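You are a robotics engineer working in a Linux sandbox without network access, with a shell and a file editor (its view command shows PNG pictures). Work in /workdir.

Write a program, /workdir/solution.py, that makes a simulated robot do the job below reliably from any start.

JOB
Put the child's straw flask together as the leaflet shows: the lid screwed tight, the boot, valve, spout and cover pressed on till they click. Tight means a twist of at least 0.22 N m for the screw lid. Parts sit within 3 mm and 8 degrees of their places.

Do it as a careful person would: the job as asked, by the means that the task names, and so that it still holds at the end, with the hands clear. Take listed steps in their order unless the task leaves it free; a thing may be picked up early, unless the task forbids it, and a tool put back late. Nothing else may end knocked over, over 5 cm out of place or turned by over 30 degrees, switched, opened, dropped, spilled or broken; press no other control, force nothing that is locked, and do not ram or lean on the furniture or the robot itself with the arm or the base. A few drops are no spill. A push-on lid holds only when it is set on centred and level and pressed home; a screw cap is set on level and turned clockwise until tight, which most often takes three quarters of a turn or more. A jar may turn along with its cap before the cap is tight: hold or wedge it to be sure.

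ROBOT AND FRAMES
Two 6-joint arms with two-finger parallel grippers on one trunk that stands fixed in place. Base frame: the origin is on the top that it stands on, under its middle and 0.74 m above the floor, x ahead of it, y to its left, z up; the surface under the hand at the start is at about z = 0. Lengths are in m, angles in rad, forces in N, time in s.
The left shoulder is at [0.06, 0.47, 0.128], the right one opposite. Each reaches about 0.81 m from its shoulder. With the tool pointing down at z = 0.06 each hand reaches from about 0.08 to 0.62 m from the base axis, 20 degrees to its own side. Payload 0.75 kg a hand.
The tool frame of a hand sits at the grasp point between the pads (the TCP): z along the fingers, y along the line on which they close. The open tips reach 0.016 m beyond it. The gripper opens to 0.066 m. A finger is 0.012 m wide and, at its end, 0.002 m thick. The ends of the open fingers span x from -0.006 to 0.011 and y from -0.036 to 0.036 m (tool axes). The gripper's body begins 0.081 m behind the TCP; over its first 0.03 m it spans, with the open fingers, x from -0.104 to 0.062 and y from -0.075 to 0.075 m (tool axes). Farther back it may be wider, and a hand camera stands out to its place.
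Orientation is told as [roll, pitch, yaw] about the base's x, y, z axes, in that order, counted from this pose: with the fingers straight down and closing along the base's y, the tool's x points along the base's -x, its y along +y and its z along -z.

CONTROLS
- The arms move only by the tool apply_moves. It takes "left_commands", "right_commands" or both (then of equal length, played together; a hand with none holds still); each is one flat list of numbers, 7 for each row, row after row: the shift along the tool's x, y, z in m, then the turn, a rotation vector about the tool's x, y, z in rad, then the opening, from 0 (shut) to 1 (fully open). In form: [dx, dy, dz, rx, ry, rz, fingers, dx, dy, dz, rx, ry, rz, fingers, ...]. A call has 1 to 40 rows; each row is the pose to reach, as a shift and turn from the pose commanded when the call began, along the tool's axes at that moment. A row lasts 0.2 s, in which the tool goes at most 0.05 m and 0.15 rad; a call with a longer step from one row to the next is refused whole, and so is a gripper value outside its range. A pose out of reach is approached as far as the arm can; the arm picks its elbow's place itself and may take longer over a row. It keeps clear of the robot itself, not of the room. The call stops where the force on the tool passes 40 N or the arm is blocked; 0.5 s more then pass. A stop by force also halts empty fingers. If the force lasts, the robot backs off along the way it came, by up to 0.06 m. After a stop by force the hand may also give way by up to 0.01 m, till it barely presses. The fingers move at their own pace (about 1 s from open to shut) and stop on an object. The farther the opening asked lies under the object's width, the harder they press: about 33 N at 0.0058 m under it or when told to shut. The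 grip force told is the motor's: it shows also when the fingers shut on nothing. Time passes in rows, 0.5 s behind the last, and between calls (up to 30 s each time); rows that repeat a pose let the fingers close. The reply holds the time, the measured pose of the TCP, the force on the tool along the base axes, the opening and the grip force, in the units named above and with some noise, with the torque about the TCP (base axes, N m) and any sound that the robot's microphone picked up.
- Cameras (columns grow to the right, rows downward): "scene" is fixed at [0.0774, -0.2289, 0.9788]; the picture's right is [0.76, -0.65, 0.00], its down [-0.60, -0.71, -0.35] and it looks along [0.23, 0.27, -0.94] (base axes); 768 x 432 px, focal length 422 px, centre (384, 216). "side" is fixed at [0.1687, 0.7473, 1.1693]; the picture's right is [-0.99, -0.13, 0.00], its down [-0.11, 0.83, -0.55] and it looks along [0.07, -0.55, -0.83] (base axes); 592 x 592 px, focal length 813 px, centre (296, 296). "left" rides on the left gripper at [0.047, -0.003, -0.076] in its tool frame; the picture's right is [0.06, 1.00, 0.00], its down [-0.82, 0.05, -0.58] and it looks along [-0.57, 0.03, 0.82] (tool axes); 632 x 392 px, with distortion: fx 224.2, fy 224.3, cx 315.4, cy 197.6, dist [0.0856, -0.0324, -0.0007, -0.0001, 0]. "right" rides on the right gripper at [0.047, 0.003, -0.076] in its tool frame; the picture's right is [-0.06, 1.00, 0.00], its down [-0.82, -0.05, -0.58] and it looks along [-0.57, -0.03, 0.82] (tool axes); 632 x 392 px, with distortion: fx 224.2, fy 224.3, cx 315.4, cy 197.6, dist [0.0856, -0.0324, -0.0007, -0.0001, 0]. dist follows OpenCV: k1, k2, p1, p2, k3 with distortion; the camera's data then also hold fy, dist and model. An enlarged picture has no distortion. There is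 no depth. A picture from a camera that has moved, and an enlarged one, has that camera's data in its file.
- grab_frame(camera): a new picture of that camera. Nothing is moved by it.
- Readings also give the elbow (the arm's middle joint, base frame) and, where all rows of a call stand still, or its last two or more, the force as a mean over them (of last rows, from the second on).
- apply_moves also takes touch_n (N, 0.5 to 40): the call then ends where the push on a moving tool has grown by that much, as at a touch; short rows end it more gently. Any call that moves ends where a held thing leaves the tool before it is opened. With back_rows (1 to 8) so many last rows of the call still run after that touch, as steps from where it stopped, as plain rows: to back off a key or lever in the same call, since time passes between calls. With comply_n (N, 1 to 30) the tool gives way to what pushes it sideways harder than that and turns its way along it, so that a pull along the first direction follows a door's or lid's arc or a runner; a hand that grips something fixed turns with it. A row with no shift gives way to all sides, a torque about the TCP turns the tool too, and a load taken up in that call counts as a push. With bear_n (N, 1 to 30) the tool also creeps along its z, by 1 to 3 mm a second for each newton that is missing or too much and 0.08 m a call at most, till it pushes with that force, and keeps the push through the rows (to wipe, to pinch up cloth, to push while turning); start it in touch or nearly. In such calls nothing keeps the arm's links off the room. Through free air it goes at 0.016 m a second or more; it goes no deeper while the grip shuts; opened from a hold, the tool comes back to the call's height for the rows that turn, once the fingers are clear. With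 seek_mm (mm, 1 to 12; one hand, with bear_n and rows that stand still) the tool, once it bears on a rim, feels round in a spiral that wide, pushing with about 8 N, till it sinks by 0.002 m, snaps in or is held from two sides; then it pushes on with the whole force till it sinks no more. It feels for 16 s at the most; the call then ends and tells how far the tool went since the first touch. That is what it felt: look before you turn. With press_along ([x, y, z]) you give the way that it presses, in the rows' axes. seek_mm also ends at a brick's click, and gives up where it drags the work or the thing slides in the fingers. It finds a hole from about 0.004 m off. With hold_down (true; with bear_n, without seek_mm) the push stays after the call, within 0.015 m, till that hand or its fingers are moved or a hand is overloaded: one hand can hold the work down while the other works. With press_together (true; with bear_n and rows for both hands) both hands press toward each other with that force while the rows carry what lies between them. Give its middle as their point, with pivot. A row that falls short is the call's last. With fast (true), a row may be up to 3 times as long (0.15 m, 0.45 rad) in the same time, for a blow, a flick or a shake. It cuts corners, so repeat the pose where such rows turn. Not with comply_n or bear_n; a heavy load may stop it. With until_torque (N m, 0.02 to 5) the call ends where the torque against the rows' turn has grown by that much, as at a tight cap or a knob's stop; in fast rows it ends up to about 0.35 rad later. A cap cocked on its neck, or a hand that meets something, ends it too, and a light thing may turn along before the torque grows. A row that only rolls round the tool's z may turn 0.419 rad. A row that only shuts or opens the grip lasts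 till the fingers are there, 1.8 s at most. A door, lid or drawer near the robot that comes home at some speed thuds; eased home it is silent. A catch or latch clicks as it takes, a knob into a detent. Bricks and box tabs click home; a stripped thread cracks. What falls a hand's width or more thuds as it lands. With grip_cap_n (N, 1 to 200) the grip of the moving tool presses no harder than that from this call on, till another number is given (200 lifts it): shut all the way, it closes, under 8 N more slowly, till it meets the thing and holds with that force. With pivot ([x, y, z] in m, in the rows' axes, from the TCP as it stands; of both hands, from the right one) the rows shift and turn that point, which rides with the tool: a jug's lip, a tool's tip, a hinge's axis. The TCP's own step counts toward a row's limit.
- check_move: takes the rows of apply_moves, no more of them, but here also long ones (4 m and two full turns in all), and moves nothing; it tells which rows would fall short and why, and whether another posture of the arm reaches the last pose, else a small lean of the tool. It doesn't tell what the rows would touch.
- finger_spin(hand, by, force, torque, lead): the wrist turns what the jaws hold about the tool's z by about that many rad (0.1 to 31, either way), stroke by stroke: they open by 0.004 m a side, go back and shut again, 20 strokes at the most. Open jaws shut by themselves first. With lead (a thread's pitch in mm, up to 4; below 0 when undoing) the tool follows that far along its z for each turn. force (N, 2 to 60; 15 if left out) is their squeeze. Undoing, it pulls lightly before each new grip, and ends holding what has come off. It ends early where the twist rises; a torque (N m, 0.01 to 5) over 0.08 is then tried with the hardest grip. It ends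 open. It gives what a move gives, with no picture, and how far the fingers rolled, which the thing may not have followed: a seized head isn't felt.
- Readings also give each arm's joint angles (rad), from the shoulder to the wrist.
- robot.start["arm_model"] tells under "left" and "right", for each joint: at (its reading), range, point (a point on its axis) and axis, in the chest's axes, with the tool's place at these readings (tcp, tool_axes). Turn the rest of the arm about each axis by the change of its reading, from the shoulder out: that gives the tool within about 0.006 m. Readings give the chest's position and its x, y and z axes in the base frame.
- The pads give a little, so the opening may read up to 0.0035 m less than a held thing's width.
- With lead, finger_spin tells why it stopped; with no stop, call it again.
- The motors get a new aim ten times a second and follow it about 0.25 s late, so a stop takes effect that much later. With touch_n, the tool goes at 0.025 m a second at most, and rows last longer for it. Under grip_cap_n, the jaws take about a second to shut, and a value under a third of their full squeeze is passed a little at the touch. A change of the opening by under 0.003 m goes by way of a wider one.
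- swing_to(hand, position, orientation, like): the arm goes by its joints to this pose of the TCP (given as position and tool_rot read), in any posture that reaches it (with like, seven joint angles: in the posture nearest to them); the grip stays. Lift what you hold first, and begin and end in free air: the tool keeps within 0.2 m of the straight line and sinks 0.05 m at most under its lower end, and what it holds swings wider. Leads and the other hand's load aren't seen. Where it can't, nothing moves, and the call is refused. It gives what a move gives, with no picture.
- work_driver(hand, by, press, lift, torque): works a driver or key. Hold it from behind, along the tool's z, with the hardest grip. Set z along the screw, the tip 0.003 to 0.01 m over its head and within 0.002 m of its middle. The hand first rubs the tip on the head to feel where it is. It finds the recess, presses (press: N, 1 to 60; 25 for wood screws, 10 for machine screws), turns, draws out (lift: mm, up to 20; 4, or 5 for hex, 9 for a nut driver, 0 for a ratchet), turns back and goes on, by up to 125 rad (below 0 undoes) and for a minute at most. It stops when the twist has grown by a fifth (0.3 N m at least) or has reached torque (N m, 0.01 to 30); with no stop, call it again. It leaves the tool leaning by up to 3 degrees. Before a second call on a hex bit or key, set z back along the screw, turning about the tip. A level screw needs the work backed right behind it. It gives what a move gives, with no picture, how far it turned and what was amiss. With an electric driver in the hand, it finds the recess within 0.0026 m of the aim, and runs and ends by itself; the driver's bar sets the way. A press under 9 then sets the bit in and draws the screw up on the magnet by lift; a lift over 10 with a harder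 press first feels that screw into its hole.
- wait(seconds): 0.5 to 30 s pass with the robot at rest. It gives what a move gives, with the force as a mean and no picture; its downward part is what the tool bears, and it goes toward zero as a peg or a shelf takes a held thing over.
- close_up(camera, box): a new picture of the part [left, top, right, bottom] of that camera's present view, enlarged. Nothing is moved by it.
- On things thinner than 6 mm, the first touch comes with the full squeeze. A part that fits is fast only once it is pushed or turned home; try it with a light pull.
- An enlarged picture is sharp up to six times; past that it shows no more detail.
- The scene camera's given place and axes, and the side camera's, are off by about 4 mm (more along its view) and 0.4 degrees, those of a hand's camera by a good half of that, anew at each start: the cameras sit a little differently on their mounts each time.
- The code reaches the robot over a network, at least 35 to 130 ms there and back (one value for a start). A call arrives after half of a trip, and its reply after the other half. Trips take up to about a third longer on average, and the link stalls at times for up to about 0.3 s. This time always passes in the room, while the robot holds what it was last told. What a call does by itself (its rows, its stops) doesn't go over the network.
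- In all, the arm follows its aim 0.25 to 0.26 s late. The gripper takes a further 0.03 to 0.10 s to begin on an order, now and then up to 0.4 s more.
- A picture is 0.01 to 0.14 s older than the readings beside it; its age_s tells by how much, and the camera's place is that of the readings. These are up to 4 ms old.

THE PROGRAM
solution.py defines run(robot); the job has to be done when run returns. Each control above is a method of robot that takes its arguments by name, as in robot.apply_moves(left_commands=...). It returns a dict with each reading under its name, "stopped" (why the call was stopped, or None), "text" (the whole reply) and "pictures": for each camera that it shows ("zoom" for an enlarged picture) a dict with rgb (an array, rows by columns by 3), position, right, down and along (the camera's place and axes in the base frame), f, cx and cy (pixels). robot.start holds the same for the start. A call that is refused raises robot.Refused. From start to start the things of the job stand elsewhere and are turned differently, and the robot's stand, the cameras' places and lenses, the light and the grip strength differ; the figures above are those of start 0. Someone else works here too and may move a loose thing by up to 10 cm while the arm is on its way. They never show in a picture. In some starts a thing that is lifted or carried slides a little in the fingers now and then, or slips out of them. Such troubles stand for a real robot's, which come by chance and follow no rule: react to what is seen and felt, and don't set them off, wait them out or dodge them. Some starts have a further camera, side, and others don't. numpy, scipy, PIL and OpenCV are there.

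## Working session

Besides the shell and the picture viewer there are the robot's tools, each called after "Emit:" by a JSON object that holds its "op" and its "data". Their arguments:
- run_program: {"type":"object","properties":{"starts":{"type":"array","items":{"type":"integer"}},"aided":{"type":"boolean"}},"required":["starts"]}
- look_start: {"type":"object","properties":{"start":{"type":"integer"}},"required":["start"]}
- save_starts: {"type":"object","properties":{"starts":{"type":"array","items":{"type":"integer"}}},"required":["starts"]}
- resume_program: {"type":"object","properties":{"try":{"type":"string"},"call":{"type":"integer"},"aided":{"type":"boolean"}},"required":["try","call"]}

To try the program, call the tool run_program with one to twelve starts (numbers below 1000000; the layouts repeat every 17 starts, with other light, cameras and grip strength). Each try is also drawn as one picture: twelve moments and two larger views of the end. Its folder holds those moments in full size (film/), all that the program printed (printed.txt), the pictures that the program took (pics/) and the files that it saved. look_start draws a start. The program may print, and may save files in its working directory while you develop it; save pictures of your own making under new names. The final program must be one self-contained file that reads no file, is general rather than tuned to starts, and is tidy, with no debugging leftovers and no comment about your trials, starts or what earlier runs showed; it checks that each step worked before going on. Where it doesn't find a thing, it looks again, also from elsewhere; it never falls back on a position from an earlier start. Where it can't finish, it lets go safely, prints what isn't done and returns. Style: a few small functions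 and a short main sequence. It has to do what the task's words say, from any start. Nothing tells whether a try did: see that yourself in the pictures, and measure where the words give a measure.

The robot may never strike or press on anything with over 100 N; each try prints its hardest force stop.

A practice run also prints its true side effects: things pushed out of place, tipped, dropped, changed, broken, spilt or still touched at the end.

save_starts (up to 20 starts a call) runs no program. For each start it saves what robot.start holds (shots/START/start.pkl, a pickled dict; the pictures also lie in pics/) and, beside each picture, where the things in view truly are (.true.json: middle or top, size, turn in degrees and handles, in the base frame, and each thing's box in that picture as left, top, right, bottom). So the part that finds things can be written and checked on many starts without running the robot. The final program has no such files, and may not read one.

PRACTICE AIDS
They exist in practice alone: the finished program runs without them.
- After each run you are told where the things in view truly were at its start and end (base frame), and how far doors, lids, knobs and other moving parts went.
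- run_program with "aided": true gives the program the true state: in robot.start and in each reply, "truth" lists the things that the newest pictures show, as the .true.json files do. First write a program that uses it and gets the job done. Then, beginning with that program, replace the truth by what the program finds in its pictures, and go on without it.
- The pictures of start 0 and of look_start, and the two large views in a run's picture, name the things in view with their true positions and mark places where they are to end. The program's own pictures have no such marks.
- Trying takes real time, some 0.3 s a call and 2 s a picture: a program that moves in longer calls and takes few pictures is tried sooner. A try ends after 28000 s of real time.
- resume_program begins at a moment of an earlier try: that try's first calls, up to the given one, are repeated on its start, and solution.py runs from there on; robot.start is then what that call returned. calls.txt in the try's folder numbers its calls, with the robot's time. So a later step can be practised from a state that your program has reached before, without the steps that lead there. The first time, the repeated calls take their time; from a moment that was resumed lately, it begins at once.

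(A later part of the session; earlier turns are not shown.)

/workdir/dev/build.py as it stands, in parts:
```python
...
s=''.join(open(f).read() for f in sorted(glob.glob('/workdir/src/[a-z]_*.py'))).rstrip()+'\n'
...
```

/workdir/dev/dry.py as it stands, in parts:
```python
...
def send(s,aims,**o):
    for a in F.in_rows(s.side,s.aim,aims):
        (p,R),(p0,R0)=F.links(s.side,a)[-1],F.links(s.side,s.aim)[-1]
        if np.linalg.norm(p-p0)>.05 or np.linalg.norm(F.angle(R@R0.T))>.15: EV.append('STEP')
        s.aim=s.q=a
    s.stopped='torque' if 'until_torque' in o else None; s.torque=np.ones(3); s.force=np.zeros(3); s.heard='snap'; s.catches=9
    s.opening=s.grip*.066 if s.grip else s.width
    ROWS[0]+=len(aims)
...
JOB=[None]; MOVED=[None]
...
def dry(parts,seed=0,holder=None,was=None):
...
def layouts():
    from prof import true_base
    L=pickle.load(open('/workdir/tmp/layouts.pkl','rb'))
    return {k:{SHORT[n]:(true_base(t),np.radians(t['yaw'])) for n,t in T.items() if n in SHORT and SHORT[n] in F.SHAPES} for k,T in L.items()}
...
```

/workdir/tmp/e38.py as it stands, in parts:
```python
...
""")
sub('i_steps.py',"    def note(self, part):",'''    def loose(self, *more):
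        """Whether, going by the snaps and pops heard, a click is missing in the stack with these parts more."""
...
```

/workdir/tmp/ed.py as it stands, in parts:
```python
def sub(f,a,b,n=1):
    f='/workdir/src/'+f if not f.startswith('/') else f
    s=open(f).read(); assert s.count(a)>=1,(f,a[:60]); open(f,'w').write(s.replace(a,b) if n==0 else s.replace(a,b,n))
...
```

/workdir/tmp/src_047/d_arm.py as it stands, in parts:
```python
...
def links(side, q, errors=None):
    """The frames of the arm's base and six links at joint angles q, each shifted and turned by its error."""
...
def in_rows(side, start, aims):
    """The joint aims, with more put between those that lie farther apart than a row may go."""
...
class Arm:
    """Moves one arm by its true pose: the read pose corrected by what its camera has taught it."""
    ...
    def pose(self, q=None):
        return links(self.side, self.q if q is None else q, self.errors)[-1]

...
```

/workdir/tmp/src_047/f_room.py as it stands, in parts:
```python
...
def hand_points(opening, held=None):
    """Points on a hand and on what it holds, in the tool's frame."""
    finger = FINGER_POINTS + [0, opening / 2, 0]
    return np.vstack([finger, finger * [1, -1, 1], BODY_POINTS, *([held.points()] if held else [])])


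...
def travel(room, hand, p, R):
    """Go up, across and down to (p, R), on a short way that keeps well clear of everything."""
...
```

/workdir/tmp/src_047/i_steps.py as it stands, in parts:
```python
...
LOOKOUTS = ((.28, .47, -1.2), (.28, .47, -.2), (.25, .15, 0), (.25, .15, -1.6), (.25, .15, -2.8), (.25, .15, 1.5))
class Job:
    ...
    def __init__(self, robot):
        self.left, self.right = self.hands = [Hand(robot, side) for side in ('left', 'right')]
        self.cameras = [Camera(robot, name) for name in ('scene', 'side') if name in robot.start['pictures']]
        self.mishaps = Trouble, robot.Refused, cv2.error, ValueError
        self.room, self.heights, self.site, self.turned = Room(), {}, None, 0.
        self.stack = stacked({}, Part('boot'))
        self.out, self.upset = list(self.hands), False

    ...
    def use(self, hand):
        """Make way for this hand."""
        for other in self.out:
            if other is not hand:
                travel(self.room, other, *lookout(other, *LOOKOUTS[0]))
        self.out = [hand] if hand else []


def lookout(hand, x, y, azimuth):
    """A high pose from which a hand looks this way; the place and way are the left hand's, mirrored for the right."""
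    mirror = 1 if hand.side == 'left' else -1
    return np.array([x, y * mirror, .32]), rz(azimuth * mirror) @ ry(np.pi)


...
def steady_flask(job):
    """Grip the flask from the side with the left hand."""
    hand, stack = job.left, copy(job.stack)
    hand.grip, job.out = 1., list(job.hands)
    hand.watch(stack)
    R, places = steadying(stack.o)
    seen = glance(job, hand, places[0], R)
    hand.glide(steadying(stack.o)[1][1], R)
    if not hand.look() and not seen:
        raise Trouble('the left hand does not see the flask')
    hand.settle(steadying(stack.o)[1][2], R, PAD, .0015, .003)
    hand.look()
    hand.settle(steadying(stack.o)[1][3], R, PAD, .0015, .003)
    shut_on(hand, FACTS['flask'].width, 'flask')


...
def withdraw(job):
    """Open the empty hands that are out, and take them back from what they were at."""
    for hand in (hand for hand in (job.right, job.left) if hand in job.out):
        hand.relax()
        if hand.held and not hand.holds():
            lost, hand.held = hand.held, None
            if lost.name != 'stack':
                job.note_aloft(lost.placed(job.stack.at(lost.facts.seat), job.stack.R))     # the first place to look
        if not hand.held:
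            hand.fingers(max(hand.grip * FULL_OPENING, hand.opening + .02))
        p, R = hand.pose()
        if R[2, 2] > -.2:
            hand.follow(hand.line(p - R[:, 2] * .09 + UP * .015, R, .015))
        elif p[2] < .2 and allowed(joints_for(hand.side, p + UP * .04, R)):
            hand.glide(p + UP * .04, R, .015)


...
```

Emit:
{"op": "run_program", "data": {"starts": [156,157,158,159,160,161,162,163,164,165,166,167], "aided": false}}

```text
start 156: the program ran to its end; ended at 590 s after 308 calls; force stops 0; side effects: none; picture: runs/047_start156/film.png
truly, at the start (base frame, m): rubber flask boot middle [0.267, -0.178, 0.011], turned 148.0 degrees; carrying ring middle [0.329, 0.215, 0.005], turned -4.0 degrees; mouth seal middle [0.419, 0.188, 0.006], turned 116.0 degrees; drinking straw middle [0.386, -0.318, 0.07], turned 65.0 degrees; small steel flask middle [0.298, -0.007, 0.058], turned -156.0 degrees; screw lid middle [0.148, 0.002, 0.019], turned -157.0 degrees; air valve middle [0.212, 0.044, 0.006], turned 156.0 degrees; drinking spout middle [0.308, -0.301, 0.017], turned 49.0 degrees; spout cover middle [0.33, -0.455, 0.023], turned 12.0 degrees; straw flask leaflet middle [0.586, -0.042, 0.133], turned -87.0 degrees; straw holder middle [0.386, -0.318, 0.018], turned -109.0 degrees; round vase middle [0.61, -0.43, 0.095], turned -70.0 degrees
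truly, at the end (base frame, m): rubber flask boot middle [0.265, -0.179, 0.011], turned 148.0 degrees; carrying ring middle [0.251, -0.187, 0.099], turned -152.0 degrees; mouth seal middle [0.264, -0.179, 0.118], turned -164.0 degrees; drinking straw middle [0.265, -0.179, 0.086], turned 99.0 degrees; small steel flask middle [0.265, -0.179, 0.062], turned 163.0 degrees; screw lid middle [0.265, -0.179, 0.125], turned 160.0 degrees; air valve middle [0.249, -0.174, 0.143], turned 57.0 degrees; drinking spout middle [0.265, -0.179, 0.154], turned 65.0 degrees; spout cover middle [0.265, -0.179, 0.153], turned -46.0 degrees; straw holder middle [0.384, -0.319, 0.018], turned -109.0 degrees; round vase middle [0.61, -0.43, 0.095], turned -70.0 degrees; photo frame middle [0.633, 0.411, 0.104], turned -78.0 degrees
heard: snap
the flask is in place
the ring is in place
the seal is in place
the lid is in place
twist on the lid: 0.41 N m
the straw is in place
heard: snap
the valve is in place
heard: snap
the spout is in place
heard: snap
the cover is in place

start 157: the program ran to its end; ended at 652 s after 336 calls; force stops 0; side effects: none; picture: runs/047_start157/film.png
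truly, at the start (base frame, m): rubber flask boot middle [0.225, -0.16, 0.011], turned 138.0 degrees; carrying ring middle [0.234, 0.308, 0.005], turned 41.0 degrees; mouth seal middle [0.248, -0.069, 0.006], turned -155.0 degrees; drinking straw middle [0.232, -0.423, 0.07], turned 115.0 degrees; small steel flask middle [0.234, 0.081, 0.058], turned -167.0 degrees; screw lid middle [0.035, -0.2, 0.019], turned -136.0 degrees; air valve middle [0.316, -0.165, 0.006], turned -135.0 degrees; drinking spout middle [0.303, 0.041, 0.017], turned -102.0 degrees; spout cover middle [0.262, -0.271, 0.023], turned -25.0 degrees; photo frame middle [0.583, 0.361, 0.104], turned -78.0 degrees; straw holder middle [0.232, -0.426, 0.018], turned -59.0 degrees; salt mill middle [0.57, 0.8, 0.09], turned -90.0 degrees; round vase middle [0.56, -0.48, 0.095], turned -70.0 degrees; straw flask leaflet middle [0.5, -0.041, 0.133], turned -85.0 degrees
truly, at the end (base frame, m): rubber flask boot middle [0.173, -0.138, 0.011], turned 146.0 degrees; carrying ring middle [0.165, -0.153, 0.099], turned -118.0 degrees; mouth seal middle [0.173, -0.139, 0.118], turned 176.0 degrees; drinking straw middle [0.173, -0.138, 0.086], turned 180.0 degrees; small steel flask middle [0.173, -0.138, 0.062], turned -163.0 degrees; screw lid middle [0.173, -0.138, 0.125], turned -171.0 degrees; air valve middle [0.155, -0.141, 0.143], turned 110.0 degrees; drinking spout middle [0.173, -0.138, 0.154], turned -137.0 degrees; spout cover middle [0.173, -0.138, 0.153], turned 2.0 degrees; straw holder middle [0.232, -0.427, 0.018], turned -59.0 degrees; round vase middle [0.56, -0.48, 0.095], turned -70.0 degrees; photo frame middle [0.583, 0.361, 0.104], turned -78.0 degrees
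heard: snap
the flask is in place
the ring sits 4 mm off in the fingers
the ring is in place
the seal is in place
the lid is in place
twist on the lid: 0.49 N m
the straw is in place
heard: snap
the valve is in place
heard: snap
the spout is in place
heard: snap, pop
heard: snap
the cover is in place

start 158: the program ran to its end; ended at 733 s after 378 calls; force stops 0; side effects: none; picture: runs/047_start158/film.png
truly, at the start (base frame, m): rubber flask boot middle [0.074, -0.323, 0.011], turned 82.0 degrees; carrying ring middle [0.091, 0.181, 0.005], turned -78.0 degrees; mouth seal middle [0.224, 0.136, 0.006], turned -130.0 degrees; drinking straw middle [0.284, -0.371, 0.07], turned 60.0 degrees; small steel flask middle [0.176, -0.219, 0.058], turned -20.0 degrees; screw lid middle [0.207, -0.087, 0.019], turned -15.0 degrees; air valve middle [0.312, -0.064, 0.006], turned 51.0 degrees; drinking spout middle [0.235, -0.284, 0.017], turned -112.0 degrees; spout cover middle [0.183, 0.009, 0.023], turned -170.0 degrees; photo frame middle [0.533, 0.361, 0.104], turned -78.0 degrees; straw holder middle [0.284, -0.371, 0.018], turned -114.0 degrees; round vase middle [0.51, -0.48, 0.095], turned -70.0 degrees; salt mill middle [0.52, 0.8, 0.09], turned -90.0 degrees; straw flask leaflet middle [0.469, -0.058, 0.133], turned -88.0 degrees
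truly, at the end (base frame, m): rubber flask boot middle [0.261, -0.191, 0.011], turned 33.0 degrees; carrying ring middle [0.277, -0.192, 0.099], turned -1.0 degrees; mouth seal middle [0.261, -0.191, 0.118], turned -156.0 degrees; drinking straw middle [0.26, -0.19, 0.086], turned 109.0 degrees; small steel flask middle [0.261, -0.191, 0.062], turned 6.0 degrees; screw lid middle [0.261, -0.191, 0.125], turned -41.0 degrees; air valve middle [0.274, -0.202, 0.143], turned 105.0 degrees; drinking spout middle [0.261, -0.191, 0.154], turned 68.0 degrees; spout cover middle [0.261, -0.191, 0.153], turned 173.0 degrees; straw holder middle [0.283, -0.37, 0.018], turned -114.0 degrees; round vase middle [0.51, -0.48, 0.095], turned -70.0 degrees; photo frame middle [0.533, 0.361, 0.104], turned -78.0 degrees
heard: snap
the flask is in place
the ring is in place
the seal is in place
the lid is in place
twist on the lid: 0.46 N m
the left arm was stopped: stopped in row 15 (left hand): the arm was blocked (hand on the other arm); the commanded pose is now the measured one
twist on the lid: 0.53 N m
the straw is in place
the valve is not where it was
heard: snap
the valve is in place
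heard: snap
the spout is in place
heard: snap
the cover is in place

start 159: the program ran to its end; ended at 697 s after 320 calls; force stops 0; side effects: none; picture: runs/047_start159/film.png
truly, at the start (base frame, m): rubber flask boot middle [0.301, 0.042, 0.011], turned 180.0 degrees; carrying ring middle [0.123, 0.023, 0.005], turned -179.0 degrees; mouth seal middle [0.137, 0.133, 0.006], turned -104.0 degrees; drinking straw middle [0.209, -0.406, 0.07], turned 120.0 degrees; small steel flask middle [0.227, 0.31, 0.058], turned -17.0 degrees; screw lid middle [0.26, -0.307, 0.019], turned -176.0 degrees; air valve middle [0.307, -0.392, 0.006], turned -113.0 degrees; drinking spout middle [0.291, -0.119, 0.017], turned 151.0 degrees; spout cover middle [0.257, -0.215, 0.023], turned -13.0 degrees; straw flask leaflet middle [0.514, 0.001, 0.133], turned -89.0 degrees; photo frame middle [0.583, 0.411, 0.104], turned -78.0 degrees
truly, at the end (base frame, m): rubber flask boot middle [0.172, -0.143, 0.011], turned 108.0 degrees; carrying ring middle [0.161, -0.157, 0.099], turned -130.0 degrees; mouth seal middle [0.172, -0.143, 0.118], turned -119.0 degrees; drinking straw middle [0.173, -0.143, 0.086], turned 169.0 degrees; small steel flask middle [0.172, -0.143, 0.062], turned 68.0 degrees; screw lid middle [0.172, -0.143, 0.125], turned -165.0 degrees; drinking spout middle [0.172, -0.143, 0.154], turned 121.0 degrees; spout cover middle [0.172, -0.143, 0.153], turned 95.0 degrees; straw holder middle [0.209, -0.406, 0.018], turned -54.0 degrees; round vase middle [0.56, -0.43, 0.095], turned -70.0 degrees; photo frame middle [0.583, 0.411, 0.104], turned -78.0 degrees
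the flask sits 4 mm off in the fingers
heard: snap
the flask is in place
the ring is in place
the seal is in place
the lid is in place
twist on the lid: 0.41 N m
the straw is in place
heard: snap
the valve is in place
heard: snap
the spout is in place
heard: snap
the cover is in place

start 160: the program ran to its end; ended at 779 s after 418 calls; force stops 0; side effects: none; picture: runs/047_start160/film.png
truly, at the start (base frame, m): rubber flask boot middle [0.416, -0.168, 0.011], turned 33.0 degrees; carrying ring middle [0.256, 0.295, 0.005], turned -106.0 degrees; mouth seal middle [0.373, 0.141, 0.006], turned 86.0 degrees; drinking straw middle [0.371, -0.302, 0.07], turned 67.0 degrees; small steel flask middle [0.218, 0.097, 0.058], turned -160.0 degrees; screw lid middle [0.271, -0.166, 0.019], turned -74.0 degrees; air valve middle [0.346, -0.075, 0.006], turned -7.0 degrees; drinking spout middle [0.317, 0.007, 0.017], turned 98.0 degrees; spout cover middle [0.175, -0.226, 0.023], turned -57.0 degrees; straw holder middle [0.371, -0.302, 0.018], turned -107.0 degrees; straw flask leaflet middle [0.589, -0.083, 0.133], turned -90.0 degrees; round vase middle [0.61, -0.43, 0.095], turned -70.0 degrees
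truly, at the end (base frame, m): rubber flask boot middle [0.18, -0.095, 0.011], turned -134.0 degrees; carrying ring middle [0.164, -0.097, 0.099], turned -173.0 degrees; mouth seal middle [0.18, -0.094, 0.118], turned 93.0 degrees; drinking straw middle [0.179, -0.094, 0.086], turned 136.0 degrees; small steel flask middle [0.18, -0.095, 0.062], turned -156.0 degrees; screw lid middle [0.18, -0.095, 0.125], turned -27.0 degrees; air valve middle [0.195, -0.102, 0.143], turned 66.0 degrees; drinking spout middle [0.18, -0.095, 0.154], turned 173.0 degrees; spout cover middle [0.18, -0.095, 0.153], turned -32.0 degrees; straw holder middle [0.37, -0.303, 0.018], turned -107.0 degrees; round vase middle [0.61, -0.43, 0.095], turned -70.0 degrees; photo frame middle [0.633, 0.411, 0.104], turned -78.0 degrees
the flask is not where it was
heard: snap
the flask is in place
the ring is in place
the seal is in place
the lid is in place
twist on the lid: 0.45 N m
the straw is in place
heard: snap
the valve is in place
heard: snap
the spout is in place
heard: snap
the cover is in place

start 161: the program ran to its end; ended at 642 s after 324 calls; force stops 0; side effects: none; picture: runs/047_start161/film.png
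truly, at the start (base frame, m): rubber flask boot middle [0.165, 0.109, 0.011], turned -78.0 degrees; carrying ring middle [0.218, 0.228, 0.005], turned -26.0 degrees; mouth seal middle [0.244, 0.054, 0.006], turned -102.0 degrees; drinking straw middle [0.259, -0.452, 0.07], turned 112.0 degrees; small steel flask middle [0.359, -0.132, 0.058], turned 47.0 degrees; screw lid middle [0.27, -0.179, 0.019], turned -82.0 degrees; air valve middle [0.295, 0.036, 0.006], turned 164.0 degrees; drinking spout middle [0.325, -0.279, 0.017], turned 61.0 degrees; spout cover middle [0.138, -0.187, 0.023], turned 106.0 degrees; straw flask leaflet middle [0.552, -0.003, 0.133], turned -89.0 degrees; photo frame middle [0.583, 0.361, 0.104], turned -78.0 degrees; straw holder middle [0.259, -0.452, 0.018], turned -62.0 degrees; round vase middle [0.56, -0.48, 0.095], turned -70.0 degrees
truly, at the end (base frame, m): rubber flask boot middle [0.194, -0.078, 0.011], turned -1.0 degrees; carrying ring middle [0.211, -0.076, 0.099], turned 10.0 degrees; mouth seal middle [0.194, -0.078, 0.118], turned -162.0 degrees; drinking straw middle [0.193, -0.078, 0.086], turned 175.0 degrees; small steel flask middle [0.194, -0.078, 0.062], turned 46.0 degrees; screw lid middle [0.194, -0.078, 0.125], turned -65.0 degrees; air valve middle [0.201, -0.093, 0.143], turned -171.0 degrees; drinking spout middle [0.194, -0.078, 0.154], turned 28.0 degrees; spout cover middle [0.194, -0.078, 0.153], turned 80.0 degrees; straw holder middle [0.258, -0.452, 0.018], turned -62.0 degrees; round vase middle [0.56, -0.48, 0.095], turned -70.0 degrees; photo frame middle [0.583, 0.361, 0.104], turned -78.0 degrees
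heard: snap
the flask is in place
the ring is not where it was
the ring is in place
the seal is in place
the lid is in place
twist on the lid: 0.43 N m
the straw is in place
heard: snap
the valve is in place
heard: snap
the spout is in place
heard: snap
the cover is in place

start 162: the program ran to its end; ended at 638 s after 339 calls; force stops 0; side effects: none; picture: runs/047_start162/film.png
truly, at the start (base frame, m): rubber flask boot middle [0.338, -0.1, 0.011], turned 25.0 degrees; carrying ring middle [0.365, 0.166, 0.005], turned 122.0 degrees; mouth seal middle [0.177, 0.174, 0.006], turned -53.0 degrees; drinking straw middle [0.395, -0.401, 0.07], turned 95.0 degrees; small steel flask middle [0.24, 0.065, 0.058], turned -146.0 degrees; screw lid middle [0.246, -0.37, 0.019], turned 71.0 degrees; air valve middle [0.417, 0.052, 0.006], turned 57.0 degrees; drinking spout middle [0.308, -0.206, 0.017], turned 118.0 degrees; spout cover middle [0.182, -0.065, 0.023], turned 31.0 degrees; straw holder middle [0.395, -0.401, 0.018], turned -79.0 degrees; straw flask leaflet middle [0.596, -0.024, 0.133], turned -96.0 degrees; photo frame middle [0.683, 0.411, 0.104], turned -78.0 degrees
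truly, at the end (base frame, m): rubber flask boot middle [0.225, -0.144, 0.011], turned 23.0 degrees; carrying ring middle [0.211, -0.152, 0.099], turned -151.0 degrees; mouth seal middle [0.225, -0.144, 0.118], turned -89.0 degrees; drinking straw middle [0.225, -0.144, 0.086], turned 160.0 degrees; small steel flask middle [0.225, -0.144, 0.062], turned -152.0 degrees; screw lid middle [0.225, -0.144, 0.125], turned 85.0 degrees; air valve middle [0.227, -0.127, 0.143], turned 69.0 degrees; drinking spout middle [0.225, -0.144, 0.154], turned -168.0 degrees; spout cover middle [0.225, -0.144, 0.153], turned -11.0 degrees; straw holder middle [0.395, -0.401, 0.018], turned -79.0 degrees; round vase middle [0.66, -0.43, 0.095], turned -70.0 degrees
heard: snap
the flask is in place
the ring is not where it was
no hand gets at the ring
the ring is in place
the seal is in place
heard: pop
heard: snap
the lid is in place
twist on the lid: 0.43 N m
the straw is in place
heard: snap
the valve is in place
heard: snap
the spout is in place
heard: snap
the cover is in place

start 163: the program ran to its end; ended at 661 s after 346 calls; force stops 0; side effects: none; picture: runs/047_start163/film.png
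truly, at the start (base frame, m): rubber flask boot middle [0.326, -0.131, 0.011], turned -61.0 degrees; carrying ring middle [0.197, 0.241, 0.005], turned 84.0 degrees; mouth seal middle [0.417, 0.24, 0.006], turned -151.0 degrees; drinking straw middle [0.284, -0.339, 0.07], turned 121.0 degrees; small steel flask middle [0.371, 0.098, 0.058], turned -110.0 degrees; screw lid middle [0.273, 0.141, 0.019], turned 109.0 degrees; air valve middle [0.356, -0.018, 0.006], turned -136.0 degrees; drinking spout middle [0.204, 0.109, 0.017], turned -144.0 degrees; spout cover middle [0.144, -0.085, 0.023], turned -160.0 degrees; straw holder middle [0.284, -0.339, 0.018], turned -53.0 degrees; straw flask leaflet middle [0.592, 0.1, 0.133], turned -85.0 degrees; round vase middle [0.61, -0.38, 0.095], turned -70.0 degrees
truly, at the end (base frame, m): rubber flask boot middle [0.301, -0.169, 0.011], turned -63.0 degrees; carrying ring middle [0.288, -0.18, 0.099], turned -140.0 degrees; mouth seal middle [0.3, -0.169, 0.118], turned 94.0 degrees; drinking straw middle [0.3, -0.17, 0.086], turned 124.0 degrees; small steel flask middle [0.301, -0.169, 0.062], turned -108.0 degrees; screw lid middle [0.301, -0.169, 0.125], turned 90.0 degrees; air valve middle [0.3, -0.152, 0.143], turned -123.0 degrees; drinking spout middle [0.301, -0.169, 0.154], turned -157.0 degrees; spout cover middle [0.301, -0.169, 0.153], turned 171.0 degrees; straw holder middle [0.283, -0.34, 0.018], turned -53.0 degrees; photo frame middle [0.633, 0.461, 0.104], turned -78.0 degrees; round vase middle [0.61, -0.38, 0.095], turned -70.0 degrees
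heard: snap
the flask is in place
the ring is in place
the seal is in place
the lid is in place
twist on the lid: 0.50 N m
the straw is in place
heard: snap
the valve is in place
heard: snap
the spout is in place
heard: snap
the cover is in place

start 164: the program ran to its end; ended at 630 s after 324 calls; force stops 0; side effects: none; picture: runs/047_start164/film.png
truly, at the start (base frame, m): rubber flask boot middle [0.239, 0.099, 0.011], turned -176.0 degrees; carrying ring middle [0.247, -0.069, 0.005], turned -178.0 degrees; mouth seal middle [0.201, 0.327, 0.006], turned -52.0 degrees; drinking straw middle [0.275, -0.345, 0.07], turned 71.0 degrees; small steel flask middle [0.13, 0.008, 0.058], turned 17.0 degrees; screw lid middle [0.351, -0.177, 0.019], turned -164.0 degrees; air valve middle [0.434, -0.358, 0.006], turned 131.0 degrees; drinking spout middle [0.197, 0.003, 0.017], turned 123.0 degrees; spout cover middle [0.349, -0.019, 0.023], turned -29.0 degrees; straw flask leaflet middle [0.54, -0.063, 0.133], turned -86.0 degrees; straw holder middle [0.275, -0.345, 0.018], turned -103.0 degrees; photo frame middle [0.583, 0.411, 0.104], turned -78.0 degrees; round vase middle [0.56, -0.43, 0.095], turned -70.0 degrees
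truly, at the end (base frame, m): rubber flask boot middle [0.161, -0.202, 0.011], turned -179.0 degrees; carrying ring middle [0.177, -0.197, 0.099], turned 14.0 degrees; mouth seal middle [0.161, -0.202, 0.118], turned -13.0 degrees; drinking straw middle [0.161, -0.201, 0.086], turned 113.0 degrees; small steel flask middle [0.161, -0.202, 0.062], turned 44.0 degrees; screw lid middle [0.161, -0.202, 0.125], turned -166.0 degrees; air valve middle [0.144, -0.206, 0.144], turned 6.0 degrees; drinking spout middle [0.161, -0.202, 0.154], turned 79.0 degrees; spout cover middle [0.161, -0.202, 0.153], turned -98.0 degrees; straw holder middle [0.274, -0.345, 0.018], turned -103.0 degrees; round vase middle [0.56, -0.43, 0.095], turned -70.0 degrees; photo frame middle [0.583, 0.411, 0.104], turned -78.0 degrees
heard: snap
the flask is in place
the ring is not where it was
the ring is in place
the seal is in place
the lid is in place
twist on the lid: 0.44 N m
the straw is in place
heard: snap
the valve is in place
heard: snap
the spout is in place
heard: snap
the cover is in place

start 165: the program ran to its end; ended at 521 s after 283 calls; force stops 0; side effects: none; picture: runs/047_start165/film.png
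truly, at the start (base frame, m): rubber flask boot middle [0.277, -0.233, 0.011], turned -127.0 degrees; carrying ring middle [0.331, 0.066, 0.005], turned 70.0 degrees; mouth seal middle [0.228, 0.122, 0.006], turned -119.0 degrees; drinking straw middle [0.391, -0.336, 0.07], turned 86.0 degrees; small steel flask middle [0.363, -0.071, 0.058], turned 117.0 degrees; screw lid middle [0.139, -0.341, 0.019], turned -71.0 degrees; air valve middle [0.293, -0.13, 0.006], turned -54.0 degrees; drinking spout middle [0.111, -0.016, 0.017], turned 60.0 degrees; spout cover middle [0.235, -0.008, 0.023], turned -151.0 degrees; straw flask leaflet middle [0.559, -0.018, 0.133], turned -84.0 degrees; straw holder middle [0.391, -0.336, 0.018], turned -88.0 degrees; round vase middle [0.61, -0.43, 0.095], turned -70.0 degrees
truly, at the end (base frame, m): rubber flask boot middle [0.276, -0.235, 0.011], turned -128.0 degrees; carrying ring middle [0.26, -0.236, 0.099], turned -176.0 degrees; mouth seal middle [0.276, -0.235, 0.118], turned -153.0 degrees; drinking straw middle [0.276, -0.235, 0.086], turned 122.0 degrees; small steel flask middle [0.276, -0.235, 0.062], turned 98.0 degrees; screw lid middle [0.276, -0.235, 0.125], turned -103.0 degrees; air valve middle [0.272, -0.252, 0.143], turned -46.0 degrees; drinking spout middle [0.276, -0.236, 0.154], turned 95.0 degrees; spout cover middle [0.276, -0.236, 0.153], turned -161.0 degrees; straw holder middle [0.389, -0.337, 0.018], turned -88.0 degrees; round vase middle [0.61, -0.43, 0.095], turned -70.0 degrees; photo frame middle [0.633, 0.411, 0.104], turned -78.0 degrees
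heard: snap
the flask is in place
the ring is in place
the seal is in place
the lid is in place
twist on the lid: 0.43 N m
the straw is in place
heard: snap
the valve is in place
heard: snap
the spout is in place
heard: snap
the cover is in place

start 166: the program ran to its end; ended at 743 s after 377 calls; force stops 0; side effects: none; picture: runs/047_start166/film.png
truly, at the start (base frame, m): rubber flask boot middle [0.268, -0.088, 0.011], turned -101.0 degrees; carrying ring middle [0.274, 0.188, 0.005], turned -60.0 degrees; mouth seal middle [0.364, 0.064, 0.006], turned -42.0 degrees; drinking straw middle [0.267, -0.458, 0.07], turned 126.0 degrees; small steel flask middle [0.055, 0.112, 0.058], turned 107.0 degrees; screw lid middle [0.24, 0.034, 0.019], turned -134.0 degrees; air valve middle [0.096, -0.1, 0.006], turned 22.0 degrees; drinking spout middle [0.381, -0.206, 0.017], turned 27.0 degrees; spout cover middle [0.217, -0.244, 0.023], turned -7.0 degrees; straw flask leaflet middle [0.517, -0.071, 0.133], turned -91.0 degrees; straw holder middle [0.267, -0.458, 0.018], turned -48.0 degrees; photo frame middle [0.583, 0.311, 0.104], turned -78.0 degrees; round vase middle [0.56, -0.53, 0.095], turned -70.0 degrees
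truly, at the end (base frame, m): rubber flask boot middle [0.264, -0.14, 0.011], turned -95.0 degrees; carrying ring middle [0.28, -0.138, 0.099], turned 9.0 degrees; mouth seal middle [0.264, -0.14, 0.118], turned -45.0 degrees; small steel flask middle [0.264, -0.14, 0.062], turned -21.0 degrees; screw lid middle [0.264, -0.14, 0.125], turned -147.0 degrees; air valve middle [0.25, -0.15, 0.143], turned -7.0 degrees; drinking spout middle [0.264, -0.14, 0.154], turned -104.0 degrees; spout cover middle [0.264, -0.14, 0.153], turned 29.0 degrees; straw holder middle [0.266, -0.457, 0.018], turned -48.0 degrees; round vase middle [0.56, -0.53, 0.095], turned -70.0 degrees; photo frame middle [0.583, 0.311, 0.104], turned -78.0 degrees
heard: snap
the flask is in place
the ring is not where it was
the ring is in place
the seal sits 3 mm off in the fingers
the seal is in place
the lid is in place
twist on the lid: 0.42 N m
the straw is in place
heard: snap
the valve is in place
heard: snap
the spout is in place
heard: snap
the cover is in place

start 167: the program ran to its end; ended at 640 s after 328 calls; force stops 0; side effects: none; picture: runs/047_start167/film.png
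truly, at the start (base frame, m): rubber flask boot middle [0.269, -0.059, 0.011], turned -96.0 degrees; carrying ring middle [0.583, 0.162, 0.005], turned -5.0 degrees; mouth seal middle [0.432, 0.033, 0.006], turned -58.0 degrees; drinking straw middle [0.277, -0.498, 0.07], turned 93.0 degrees; small steel flask middle [0.2, 0.27, 0.058], turned 163.0 degrees; screw lid middle [0.381, -0.146, 0.019], turned -46.0 degrees; air valve middle [0.409, -0.306, 0.006], turned -64.0 degrees; drinking spout middle [0.338, -0.329, 0.017], turned 66.0 degrees; spout cover middle [0.271, -0.22, 0.023], turned 43.0 degrees; straw flask leaflet middle [0.647, -0.17, 0.133], turned -85.0 degrees; straw holder middle [0.277, -0.498, 0.018], turned -81.0 degrees; photo frame middle [0.683, 0.311, 0.104], turned -78.0 degrees
truly, at the end (base frame, m): rubber flask boot middle [0.212, -0.13, 0.011], turned -104.0 degrees; carrying ring middle [0.198, -0.139, 0.099], turned -148.0 degrees; mouth seal middle [0.212, -0.13, 0.118], turned -47.0 degrees; drinking straw middle [0.211, -0.13, 0.086], turned 157.0 degrees; small steel flask middle [0.212, -0.13, 0.062], turned -148.0 degrees; screw lid middle [0.212, -0.13, 0.125], turned -29.0 degrees; air valve middle [0.227, -0.139, 0.143], turned -59.0 degrees; drinking spout middle [0.212, -0.13, 0.154], turned 178.0 degrees; spout cover middle [0.212, -0.13, 0.153], turned 128.0 degrees; straw holder middle [0.278, -0.497, 0.018], turned -81.0 degrees; round vase middle [0.66, -0.53, 0.095], turned -70.0 degrees
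heard: snap
the flask is in place
the ring is in place
the seal is in place
heard: pop
the lid is in place
heard: snap
twist on the lid: 0.41 N m
the straw is in place
heard: snap
the valve is in place
heard: snap
the spout is in place
heard: snap
the cover is in place
```

```bash
cd /workdir; ls runs/047_start158 runs/047_start158/film; grep -n -i -B14 -A6 "block\|stop" runs/047_start158/calls.txt | head -80; ls runs/047_start158/pics | wc -l
```

```text
runs/047_start158:
calls.txt
film
film.png
pics
printed.txt
solution.py

runs/047_start158/film:
00_0s.png
01_20s.png
02_73s.png
03_101s.png
04_136s.png
05_172s.png
06_243s.png
07_306s.png
08_395s.png
09_467s.png
10_659s.png
11_733s.png
234
```

View /workdir/runs/047_start158/film.png

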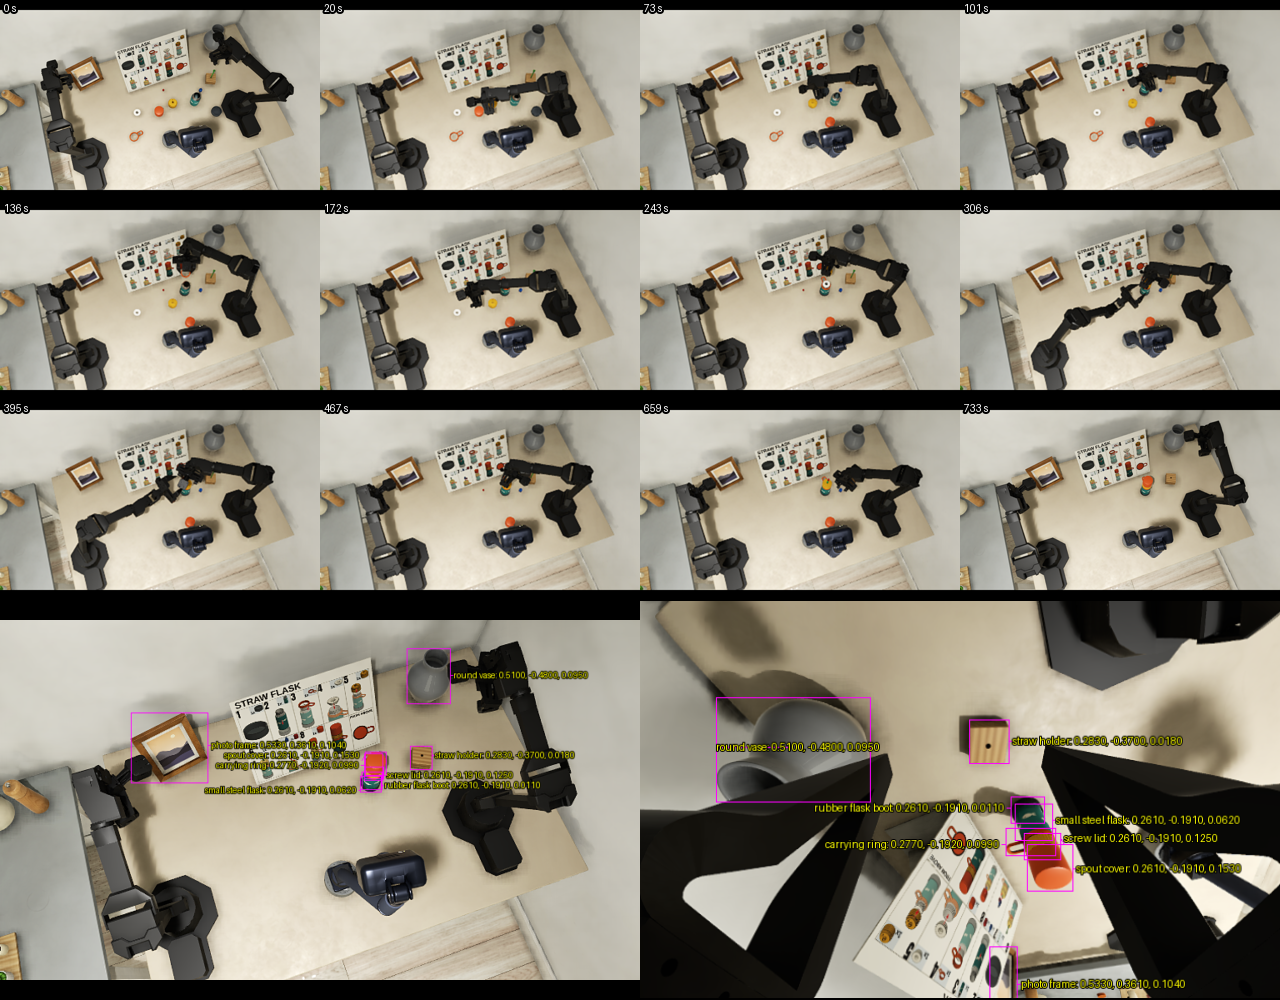

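```bash
cd /workdir; export OMP_NUM_THREADS=1 OPENBLAS_NUM_THREADS=1; cat > dev/gap.py <<'X'
import sys,traceback,numpy as np; sys.path.insert(0,'/workdir/dev')
import dry, flask as F
from scipy.spatial import cKDTree
G={}
def cloud(h,q):
    p,R=h.pose(q); fr=F.links(h.side,q)
    arm=np.vstack([fr[2][0]+(fr[3][0]-fr[2][0])*t+d for t in np.linspace(0,1,12) for d in np.vstack([np.eye(3),-np.eye(3)])*.04])
    return np.vstack([F.hand_points(.066)@R.T+p,arm])
def send(s,aims,**o):
    job=dry.JOB[0]; other=job.left if s is job.right else job.right
    T=cKDTree(cloud(other,other.q)); names=[f.name for f in traceback.extract_stack()]
    key=s.side[0]+':'+'/'.join(n for n in names if n in('steady_flask','withdraw','use','glance','stroke','regrip','tighten','get_ready'))
    for a in F.in_rows(s.side,s.aim,aims): G[key]=min(G.get(key,9),T.query(cloud(s,a))[0].min())
    dry.send(s,aims,**o)
F.Arm.send=send
L=dry.layouts()
for k in [int(a) for a in sys.argv[1:]] or sorted(L):
    G.clear(); ev,job,t=dry.dry(L[k],k); print(k,(job.stack.o[:2]*1e3).round(),{a:int(b*1e3) for a,b in G.items() if b<.1},'TROUBLE' in ev and ev,flush=True)
X
python3 dev/gap.py 3 5 10 11 12
python3 - <<'X'
import sys; sys.path.insert(0,'/workdir/tmp')
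from ed import *
sub('i_steps.py',"""        \"\"\"Make way for this hand.\"\"\"
        for other in self.out:
            if other is not hand:
                travel(self.room, other, *lookout(other, *LOOKOUTS[0]))
""","""        \"\"\"Make way for this hand. Where both are out, both go back: first the right, which works above the left.\"\"\"
        for other in self.out if self.out != [hand] else ():
            travel(self.room, other, *lookout(other, *LOOKOUTS[0]))
""")
sub('i_steps.py',"self.out, self.upset = list(self.hands), False","self.out, self.upset = [self.right, self.left], False")
sub('i_steps.py',"hand.grip, job.out = 1., list(job.hands)","hand.grip, job.out = 1., [job.right, job.left]")
sub('i_steps.py',"for hand in (hand for hand in (job.right, job.left) if hand in job.out):","for hand in job.out:")
X
python3 dev/build.py; echo; python3 dev/gap.py
```

```text
3 [ 267. -178.] {'l:use': 56, 'l:steady_flask/glance': 40, 'l:steady_flask': 18, 'r:stroke': 16, 'r:tighten': 29, 'r:withdraw': 23, 'l:withdraw': 23} False
5 [ 240. -160.] {'l:steady_flask/glance': 40, 'l:steady_flask': 17, 'r:stroke': 16, 'r:tighten': 32, 'r:withdraw': 31, 'l:withdraw': 31, 'l:use': 5} False
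10 [ 300. -160.] {'l:use': 30, 'l:steady_flask/glance': 59, 'l:steady_flask': 17, 'r:stroke': 16, 'r:tighten': 23, 'r:withdraw': 19, 'l:withdraw': 19} False
11 [ 160. -200.] {'l:use': 9, 'l:steady_flask/glance': 38, 'l:steady_flask': 21, 'r:stroke': 16, 'r:tighten': 31, 'r:withdraw': 30, 'l:withdraw': 30} False
12 [ 277. -233.] {'l:steady_flask/glance': 35, 'l:steady_flask': 17, 'r:stroke': 16, 'r:tighten': 22, 'r:withdraw': 19, 'l:withdraw': 19, 'l:use': 44} False

0 [ 197. -146.] {'l:steady_flask/glance': 63, 'l:steady_flask': 20, 'r:stroke': 16, 'r:tighten': 30, 'r:withdraw': 31, 'l:withdraw': 31} fla:r0.0 rin:l0.3 rin:r0.0 sea:l0.0 sea:r0.0 lid:l0.0 lid:r0.0 sta:r0.0 swing TROUBLE the right hand has no clear way ['attempt', 'screw_lid', 'sits', 'use', 'travel']
1 [ 180. -160.] {'l:steady_flask/glance': 45, 'l:steady_flask': 20, 'r:stroke': 16, 'r:tighten': 30, 'r:withdraw': 30, 'l:withdraw': 30} sta:r0.2 fla:l0.0 fla:r0.0 rin:l0.0 rin:r0.0 sea:l0.0 sea:r0.0 lid:r0.0 sta:r0.0 swing TROUBLE the right hand has no clear way ['attempt', 'screw_lid', 'sits', 'use', 'travel']
2 [ 180. -140.] {'l:steady_flask/glance': 47, 'l:steady_flask': 20, 'r:stroke': 16, 'r:tighten': 30, 'r:withdraw': 30, 'l:withdraw': 30} spo:r0.0 sta:r0.2 fla:l0.5 fla:r0.0 rin:l0.0 rin:r0.0 sea:r0.5 lid:r0.0 sta:r0.0 swing TROUBLE the right hand has no clear way ['attempt', 'screw_lid', 'sits', 'use', 'travel']
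3 [ 267. -178.] {'r:use': 70, 'l:steady_flask/glance': 40, 'l:steady_flask': 18, 'r:stroke': 16, 'r:tighten': 29, 'r:withdraw': 23, 'l:withdraw': 23} False
4 [ 180. -160.] {'l:steady_flask/glance': 42, 'l:steady_flask': 20, 'r:stroke': 16, 'r:tighten': 30, 'r:withdraw': 30, 'l:withdraw': 30} sta:r0.0 fla:r0.3 rin:l0.0 rin:r0.0 sea:r0.0 lid:r0.0 sta:r0.0 swing TROUBLE the right hand has no clear way ['attempt', 'screw_lid', 'sits', 'use', 'travel']
5 [ 240. -160.] {'l:steady_flask/glance': 40, 'l:steady_flask': 17, 'r:stroke': 16, 'r:tighten': 32, 'r:withdraw': 31, 'l:withdraw': 31, 'r:use': 73} False
6 [ 180. -120.] {'l:steady_flask/glance': 45, 'l:steady_flask': 21, 'r:stroke': 16, 'r:tighten': 31, 'r:withdraw': 30, 'l:withdraw': 30} sta:r0.2 fla:l0.5 fla:r0.0 rin:r0.0 sea:r0.3 lid:r0.0 sta:r0.0 swing TROUBLE the right hand has no clear way ['attempt', 'screw_lid', 'sits', 'use', 'travel']
7 [180. -80.] {'l:steady_flask/glance': 64, 'l:steady_flask': 21, 'r:stroke': 16, 'r:tighten': 31, 'r:withdraw': 30, 'l:withdraw': 30} sta:r0.0 fla:r0.5 rin:l0.5 rin:r0.0 sea:l0.4 sea:r0.0 lid:r0.0 sta:r0.0 swing TROUBLE the right hand has no clear way ['attempt', 'screw_lid', 'sits', 'use', 'travel']
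8 [200. -80.] {'l:steady_flask/glance': 60, 'l:steady_flask': 20, 'r:stroke': 16, 'r:tighten': 30, 'r:withdraw': 31, 'l:withdraw': 31} sta:l0.0 fla:r0.0 rin:l0.5 rin:r0.0 sea:r0.0 lid:r0.0 sta:r0.0 swing TROUBLE the right hand has no clear way ['attempt', 'screw_lid', 'sits', 'use', 'travel']
9 [ 220. -160.] {'r:use': 74, 'l:steady_flask/glance': 58, 'l:steady_flask': 18, 'r:stroke': 16, 'r:tighten': 31, 'r:withdraw': 32, 'l:withdraw': 32} False
10 [ 300. -160.] {'r:use': 69, 'l:steady_flask/glance': 59, 'l:steady_flask': 17, 'r:stroke': 16, 'r:tighten': 23, 'r:withdraw': 19, 'l:withdraw': 19} False
11 [ 160. -200.] {'l:steady_flask/glance': 38, 'l:steady_flask': 21, 'r:stroke': 16, 'r:tighten': 31, 'r:withdraw': 30, 'l:withdraw': 30} sta:r0.3 fla:r0.0 rin:r0.0 sea:l0.0 sea:r0.0 lid:r0.0 sta:r0.0 swing TROUBLE the right hand has no clear way ['attempt', 'screw_lid', 'sits', 'use', 'travel']
12 [ 277. -233.] {'l:steady_flask/glance': 35, 'l:steady_flask': 17, 'r:stroke': 16, 'r:tighten': 22, 'r:withdraw': 19, 'l:withdraw': 19, 'r:use': 67} False
13 [ 240. -120.] {'r:use': 74, 'l:steady_flask/glance': 54, 'l:steady_flask': 17, 'r:stroke': 16, 'r:tighten': 32, 'r:withdraw': 32, 'l:withdraw': 32} False
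14 [ 200. -120.] {'l:steady_flask/glance': 63, 'l:steady_flask': 20, 'r:stroke': 16, 'r:tighten': 30, 'r:withdraw': 31, 'l:withdraw': 31} sta:r0.0 fla:l0.0 fla:r0.0 rin:l0.3 rin:r0.0 sea:r0.3 lid:r0.0 sta:r0.0 swing TROUBLE the right hand has no clear way ['attempt', 'screw_lid', 'sits', 'use', 'travel']
15 [ 200. -140.] {'l:steady_flask/glance': 63, 'l:steady_flask': 20, 'r:stroke': 16, 'r:tighten': 30, 'r:withdraw': 31, 'l:withdraw': 31} sta:r0.0 fla:l0.4 fla:r0.0 rin:l0.5 rin:r0.0 sea:r0.0 lid:r0.0 sta:r0.0 swing TROUBLE the right hand has no clear way ['attempt', 'screw_lid', 'sits', 'use', 'travel']
16 [ 180. -180.] {'l:steady_flask/glance': 26, 'l:steady_flask': 20, 'r:stroke': 16, 'r:tighten': 30, 'r:withdraw': 30, 'l:withdraw': 30} cov:r0.0 sta:r0.0 fla:r0.0 rin:r0.5 sea:l0.0 sea:r0.0 lid:l0.0 lid:r0.0 sta:r0.0 swing TROUBLE the right hand has no clear way ['attempt', 'screw_lid', 'sits', 'use', 'travel']
```

```bash
cd /workdir; export OMP_NUM_THREADS=1 OPENBLAS_NUM_THREADS=1; python3 - <<'X'
s=open('/workdir/dev/dry.py').read()
s=s.replace("""def send(s,aims,**o):
    for a in F.in_rows(s.side,s.aim,aims):
""","""def send(s,aims,**o):
    hit=False
    if 'until_torque' in o:
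        keep=[a for a in aims if JOB[0].turned+a[5]-s.q[5]<12.65]; hit=len(keep)<len(aims); aims=keep or [s.aim]
    for a in F.in_rows(s.side,s.aim,aims):
""").replace("s.stopped='torque' if 'until_torque' in o else None; s.torque=np.ones(3)","s.stopped='torque' if hit else None; s.torque=np.ones(3)*.45")
open('/workdir/dev/dry.py','w').write(s)
X
sed -i "s/if b<.1}/if b<.1 and ('use' in a or 'glance' in a or 'regrip' in a)}/" dev/gap.py; timeout 500 python3 dev/gap.py 0 1 5 7 11 16
```

```text
0 [ 197. -146.] {'r:use': 93, 'l:steady_flask/glance': 63, 'r:regrip': 16} False
1 [ 180. -160.] {'r:use': 93, 'l:steady_flask/glance': 45, 'r:regrip': 16} False
5 [ 240. -160.] {'l:steady_flask/glance': 40, 'r:regrip': 13, 'r:use': 96} False
7 [180. -80.] {'r:use': 92, 'l:steady_flask/glance': 64, 'r:regrip': 16} False
11 [ 160. -200.] {'r:use': 92, 'l:steady_flask/glance': 38, 'r:regrip': 16} False
16 [ 180. -180.] {'r:use': 93, 'l:steady_flask/glance': 26, 'r:regrip': 16} False
```

```bash
cd /workdir; export OMP_NUM_THREADS=1 OPENBLAS_NUM_THREADS=1; cat > tmp/gap2.py <<'X'
import sys,traceback,numpy as np; sys.path.insert(0,'/workdir/dev')
sys.argv,ks=sys.argv[:1],[int(a) for a in sys.argv[1:]]
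import dry, flask as F
from scipy.spatial import cKDTree
np.set_printoptions(precision=0,suppress=True)
def cloud(h,q):
    p,R=h.pose(q); return F.hand_points(.066)@R.T+p
def send(s,aims,**o):
    job=dry.JOB[0]; names=[f.name for f in traceback.extract_stack()]
    if 'steady_flask' in names and 'glance' in names:
        C=cloud(job.right,job.right.q); T=cKDTree(C)
        for a in F.in_rows(s.side,s.aim,aims)[::2]:
            P=cloud(s,a); d,i=T.query(P); k=d.argmin()
            if d[k]<.09: print('  gap %.0f'%(d[k]*1e3),'tcp',(s.pose(a)[0]-job.stack.o)*1e3,'q5 %.2f'%a[4],'left pt',F.hand_points(.066)[k]*1e3,'right pt',F.hand_points(.066)[i[k]]*1e3)
    if 'stroke' in names: raise SystemExit
    dry.send(s,aims,**o)
F.Arm.send=send
L=dry.layouts()
for k in ks: print(k); dry.dry(L[k],k)
X
python3 tmp/gap2.py 16 12 5
```

```text
16
  gap 76 tcp [-11. 146. 361.] q5 -0.18 left pt [ -2. -33.  16.] right pt [  40.  -40. -220.]
  gap 71 tcp [-25. 135. 346.] q5 -0.29 left pt [ 8. 33. 16.] right pt [  40.  -40. -201.]
  gap 62 tcp [-23. 125. 309.] q5 -0.41 left pt [ 8. 33. 16.] right pt [  40.  -40. -163.]
  gap 36 tcp [-22. 119. 272.] q5 -0.53 left pt [  8. -33.  16.] right pt [  32.  -75. -105.]
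  gap 27 tcp [-22. 117. 236.] q5 -0.64 left pt [  8. -33.  16.] right pt [ 32. -75. -93.]
  gap 30 tcp [-22. 118. 201.] q5 -0.76 left pt [  8. -33.  16.] right pt [ 28. -75. -60.]
  gap 45 tcp [-23. 124. 166.] q5 -0.88 left pt [ -2. -33.  16.] right pt [ 22. -68. -40.]
  gap 60 tcp [-24. 128. 140.] q5 -0.97 left pt [ -2. -33.  16.] right pt [ 22. -68. -40.]
12
  gap 54 tcp [ 50. 143. 192.] q5 -0.18 left pt [ -7. -41.   0.] right pt [ 28. -75. -60.]
  gap 45 tcp [ 37. 135. 180.] q5 -0.29 left pt [ -7. -41.   0.] right pt [ 28. -75. -60.]
  gap 37 tcp [ 23. 129. 169.] q5 -0.40 left pt [ -2. -35.  16.] right pt [ 22. -68. -40.]
  gap 37 tcp [  8. 125. 158.] q5 -0.51 left pt [ -2. -35.  16.] right pt [ 22. -68. -40.]
  gap 45 tcp [ -7. 123. 148.] q5 -0.62 left pt [ -2. -33.  16.] right pt [ 22. -68. -40.]
  gap 56 tcp [-22. 123. 139.] q5 -0.73 left pt [ -2. -33.  16.] right pt [  8. -68. -40.]
  gap 68 tcp [-38. 124. 130.] q5 -0.84 left pt [ -2. -33.  16.] right pt [ -6. -68. -40.]
5
  gap 53 tcp [ 70. 124. 189.] q5 -0.17 left pt [ -2. -35.  16.] right pt [ 65. -14. -66.]
  gap 49 tcp [ 57. 119. 179.] q5 -0.28 left pt [-20. -68. -40.] right pt [ 28. -75. -60.]
  gap 47 tcp [ 44. 115. 169.] q5 -0.40 left pt [-13. -49. -20.] right pt [ 28. -75. -60.]
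  gap 42 tcp [ 30. 113. 160.] q5 -0.51 left pt [ -7. -41.   0.] right pt [ 22. -68. -40.]
  gap 41 tcp [ 16. 113. 152.] q5 -0.62 left pt [ -7. -41.   0.] right pt [ 22. -68. -40.]
  gap 43 tcp [  2. 114. 145.] q5 -0.73 left pt [ -2. -35.  16.] right pt [ 22. -68. -40.]
  gap 50 tcp [-13. 117. 138.] q5 -0.84 left pt [ -2. -33.  16.] right pt [ 22. -68. -40.]
  gap 60 tcp [-28. 122. 132.] q5 -0.96 left pt [ -2. -33.  16.] right pt [ 22. -68. -40.]
```

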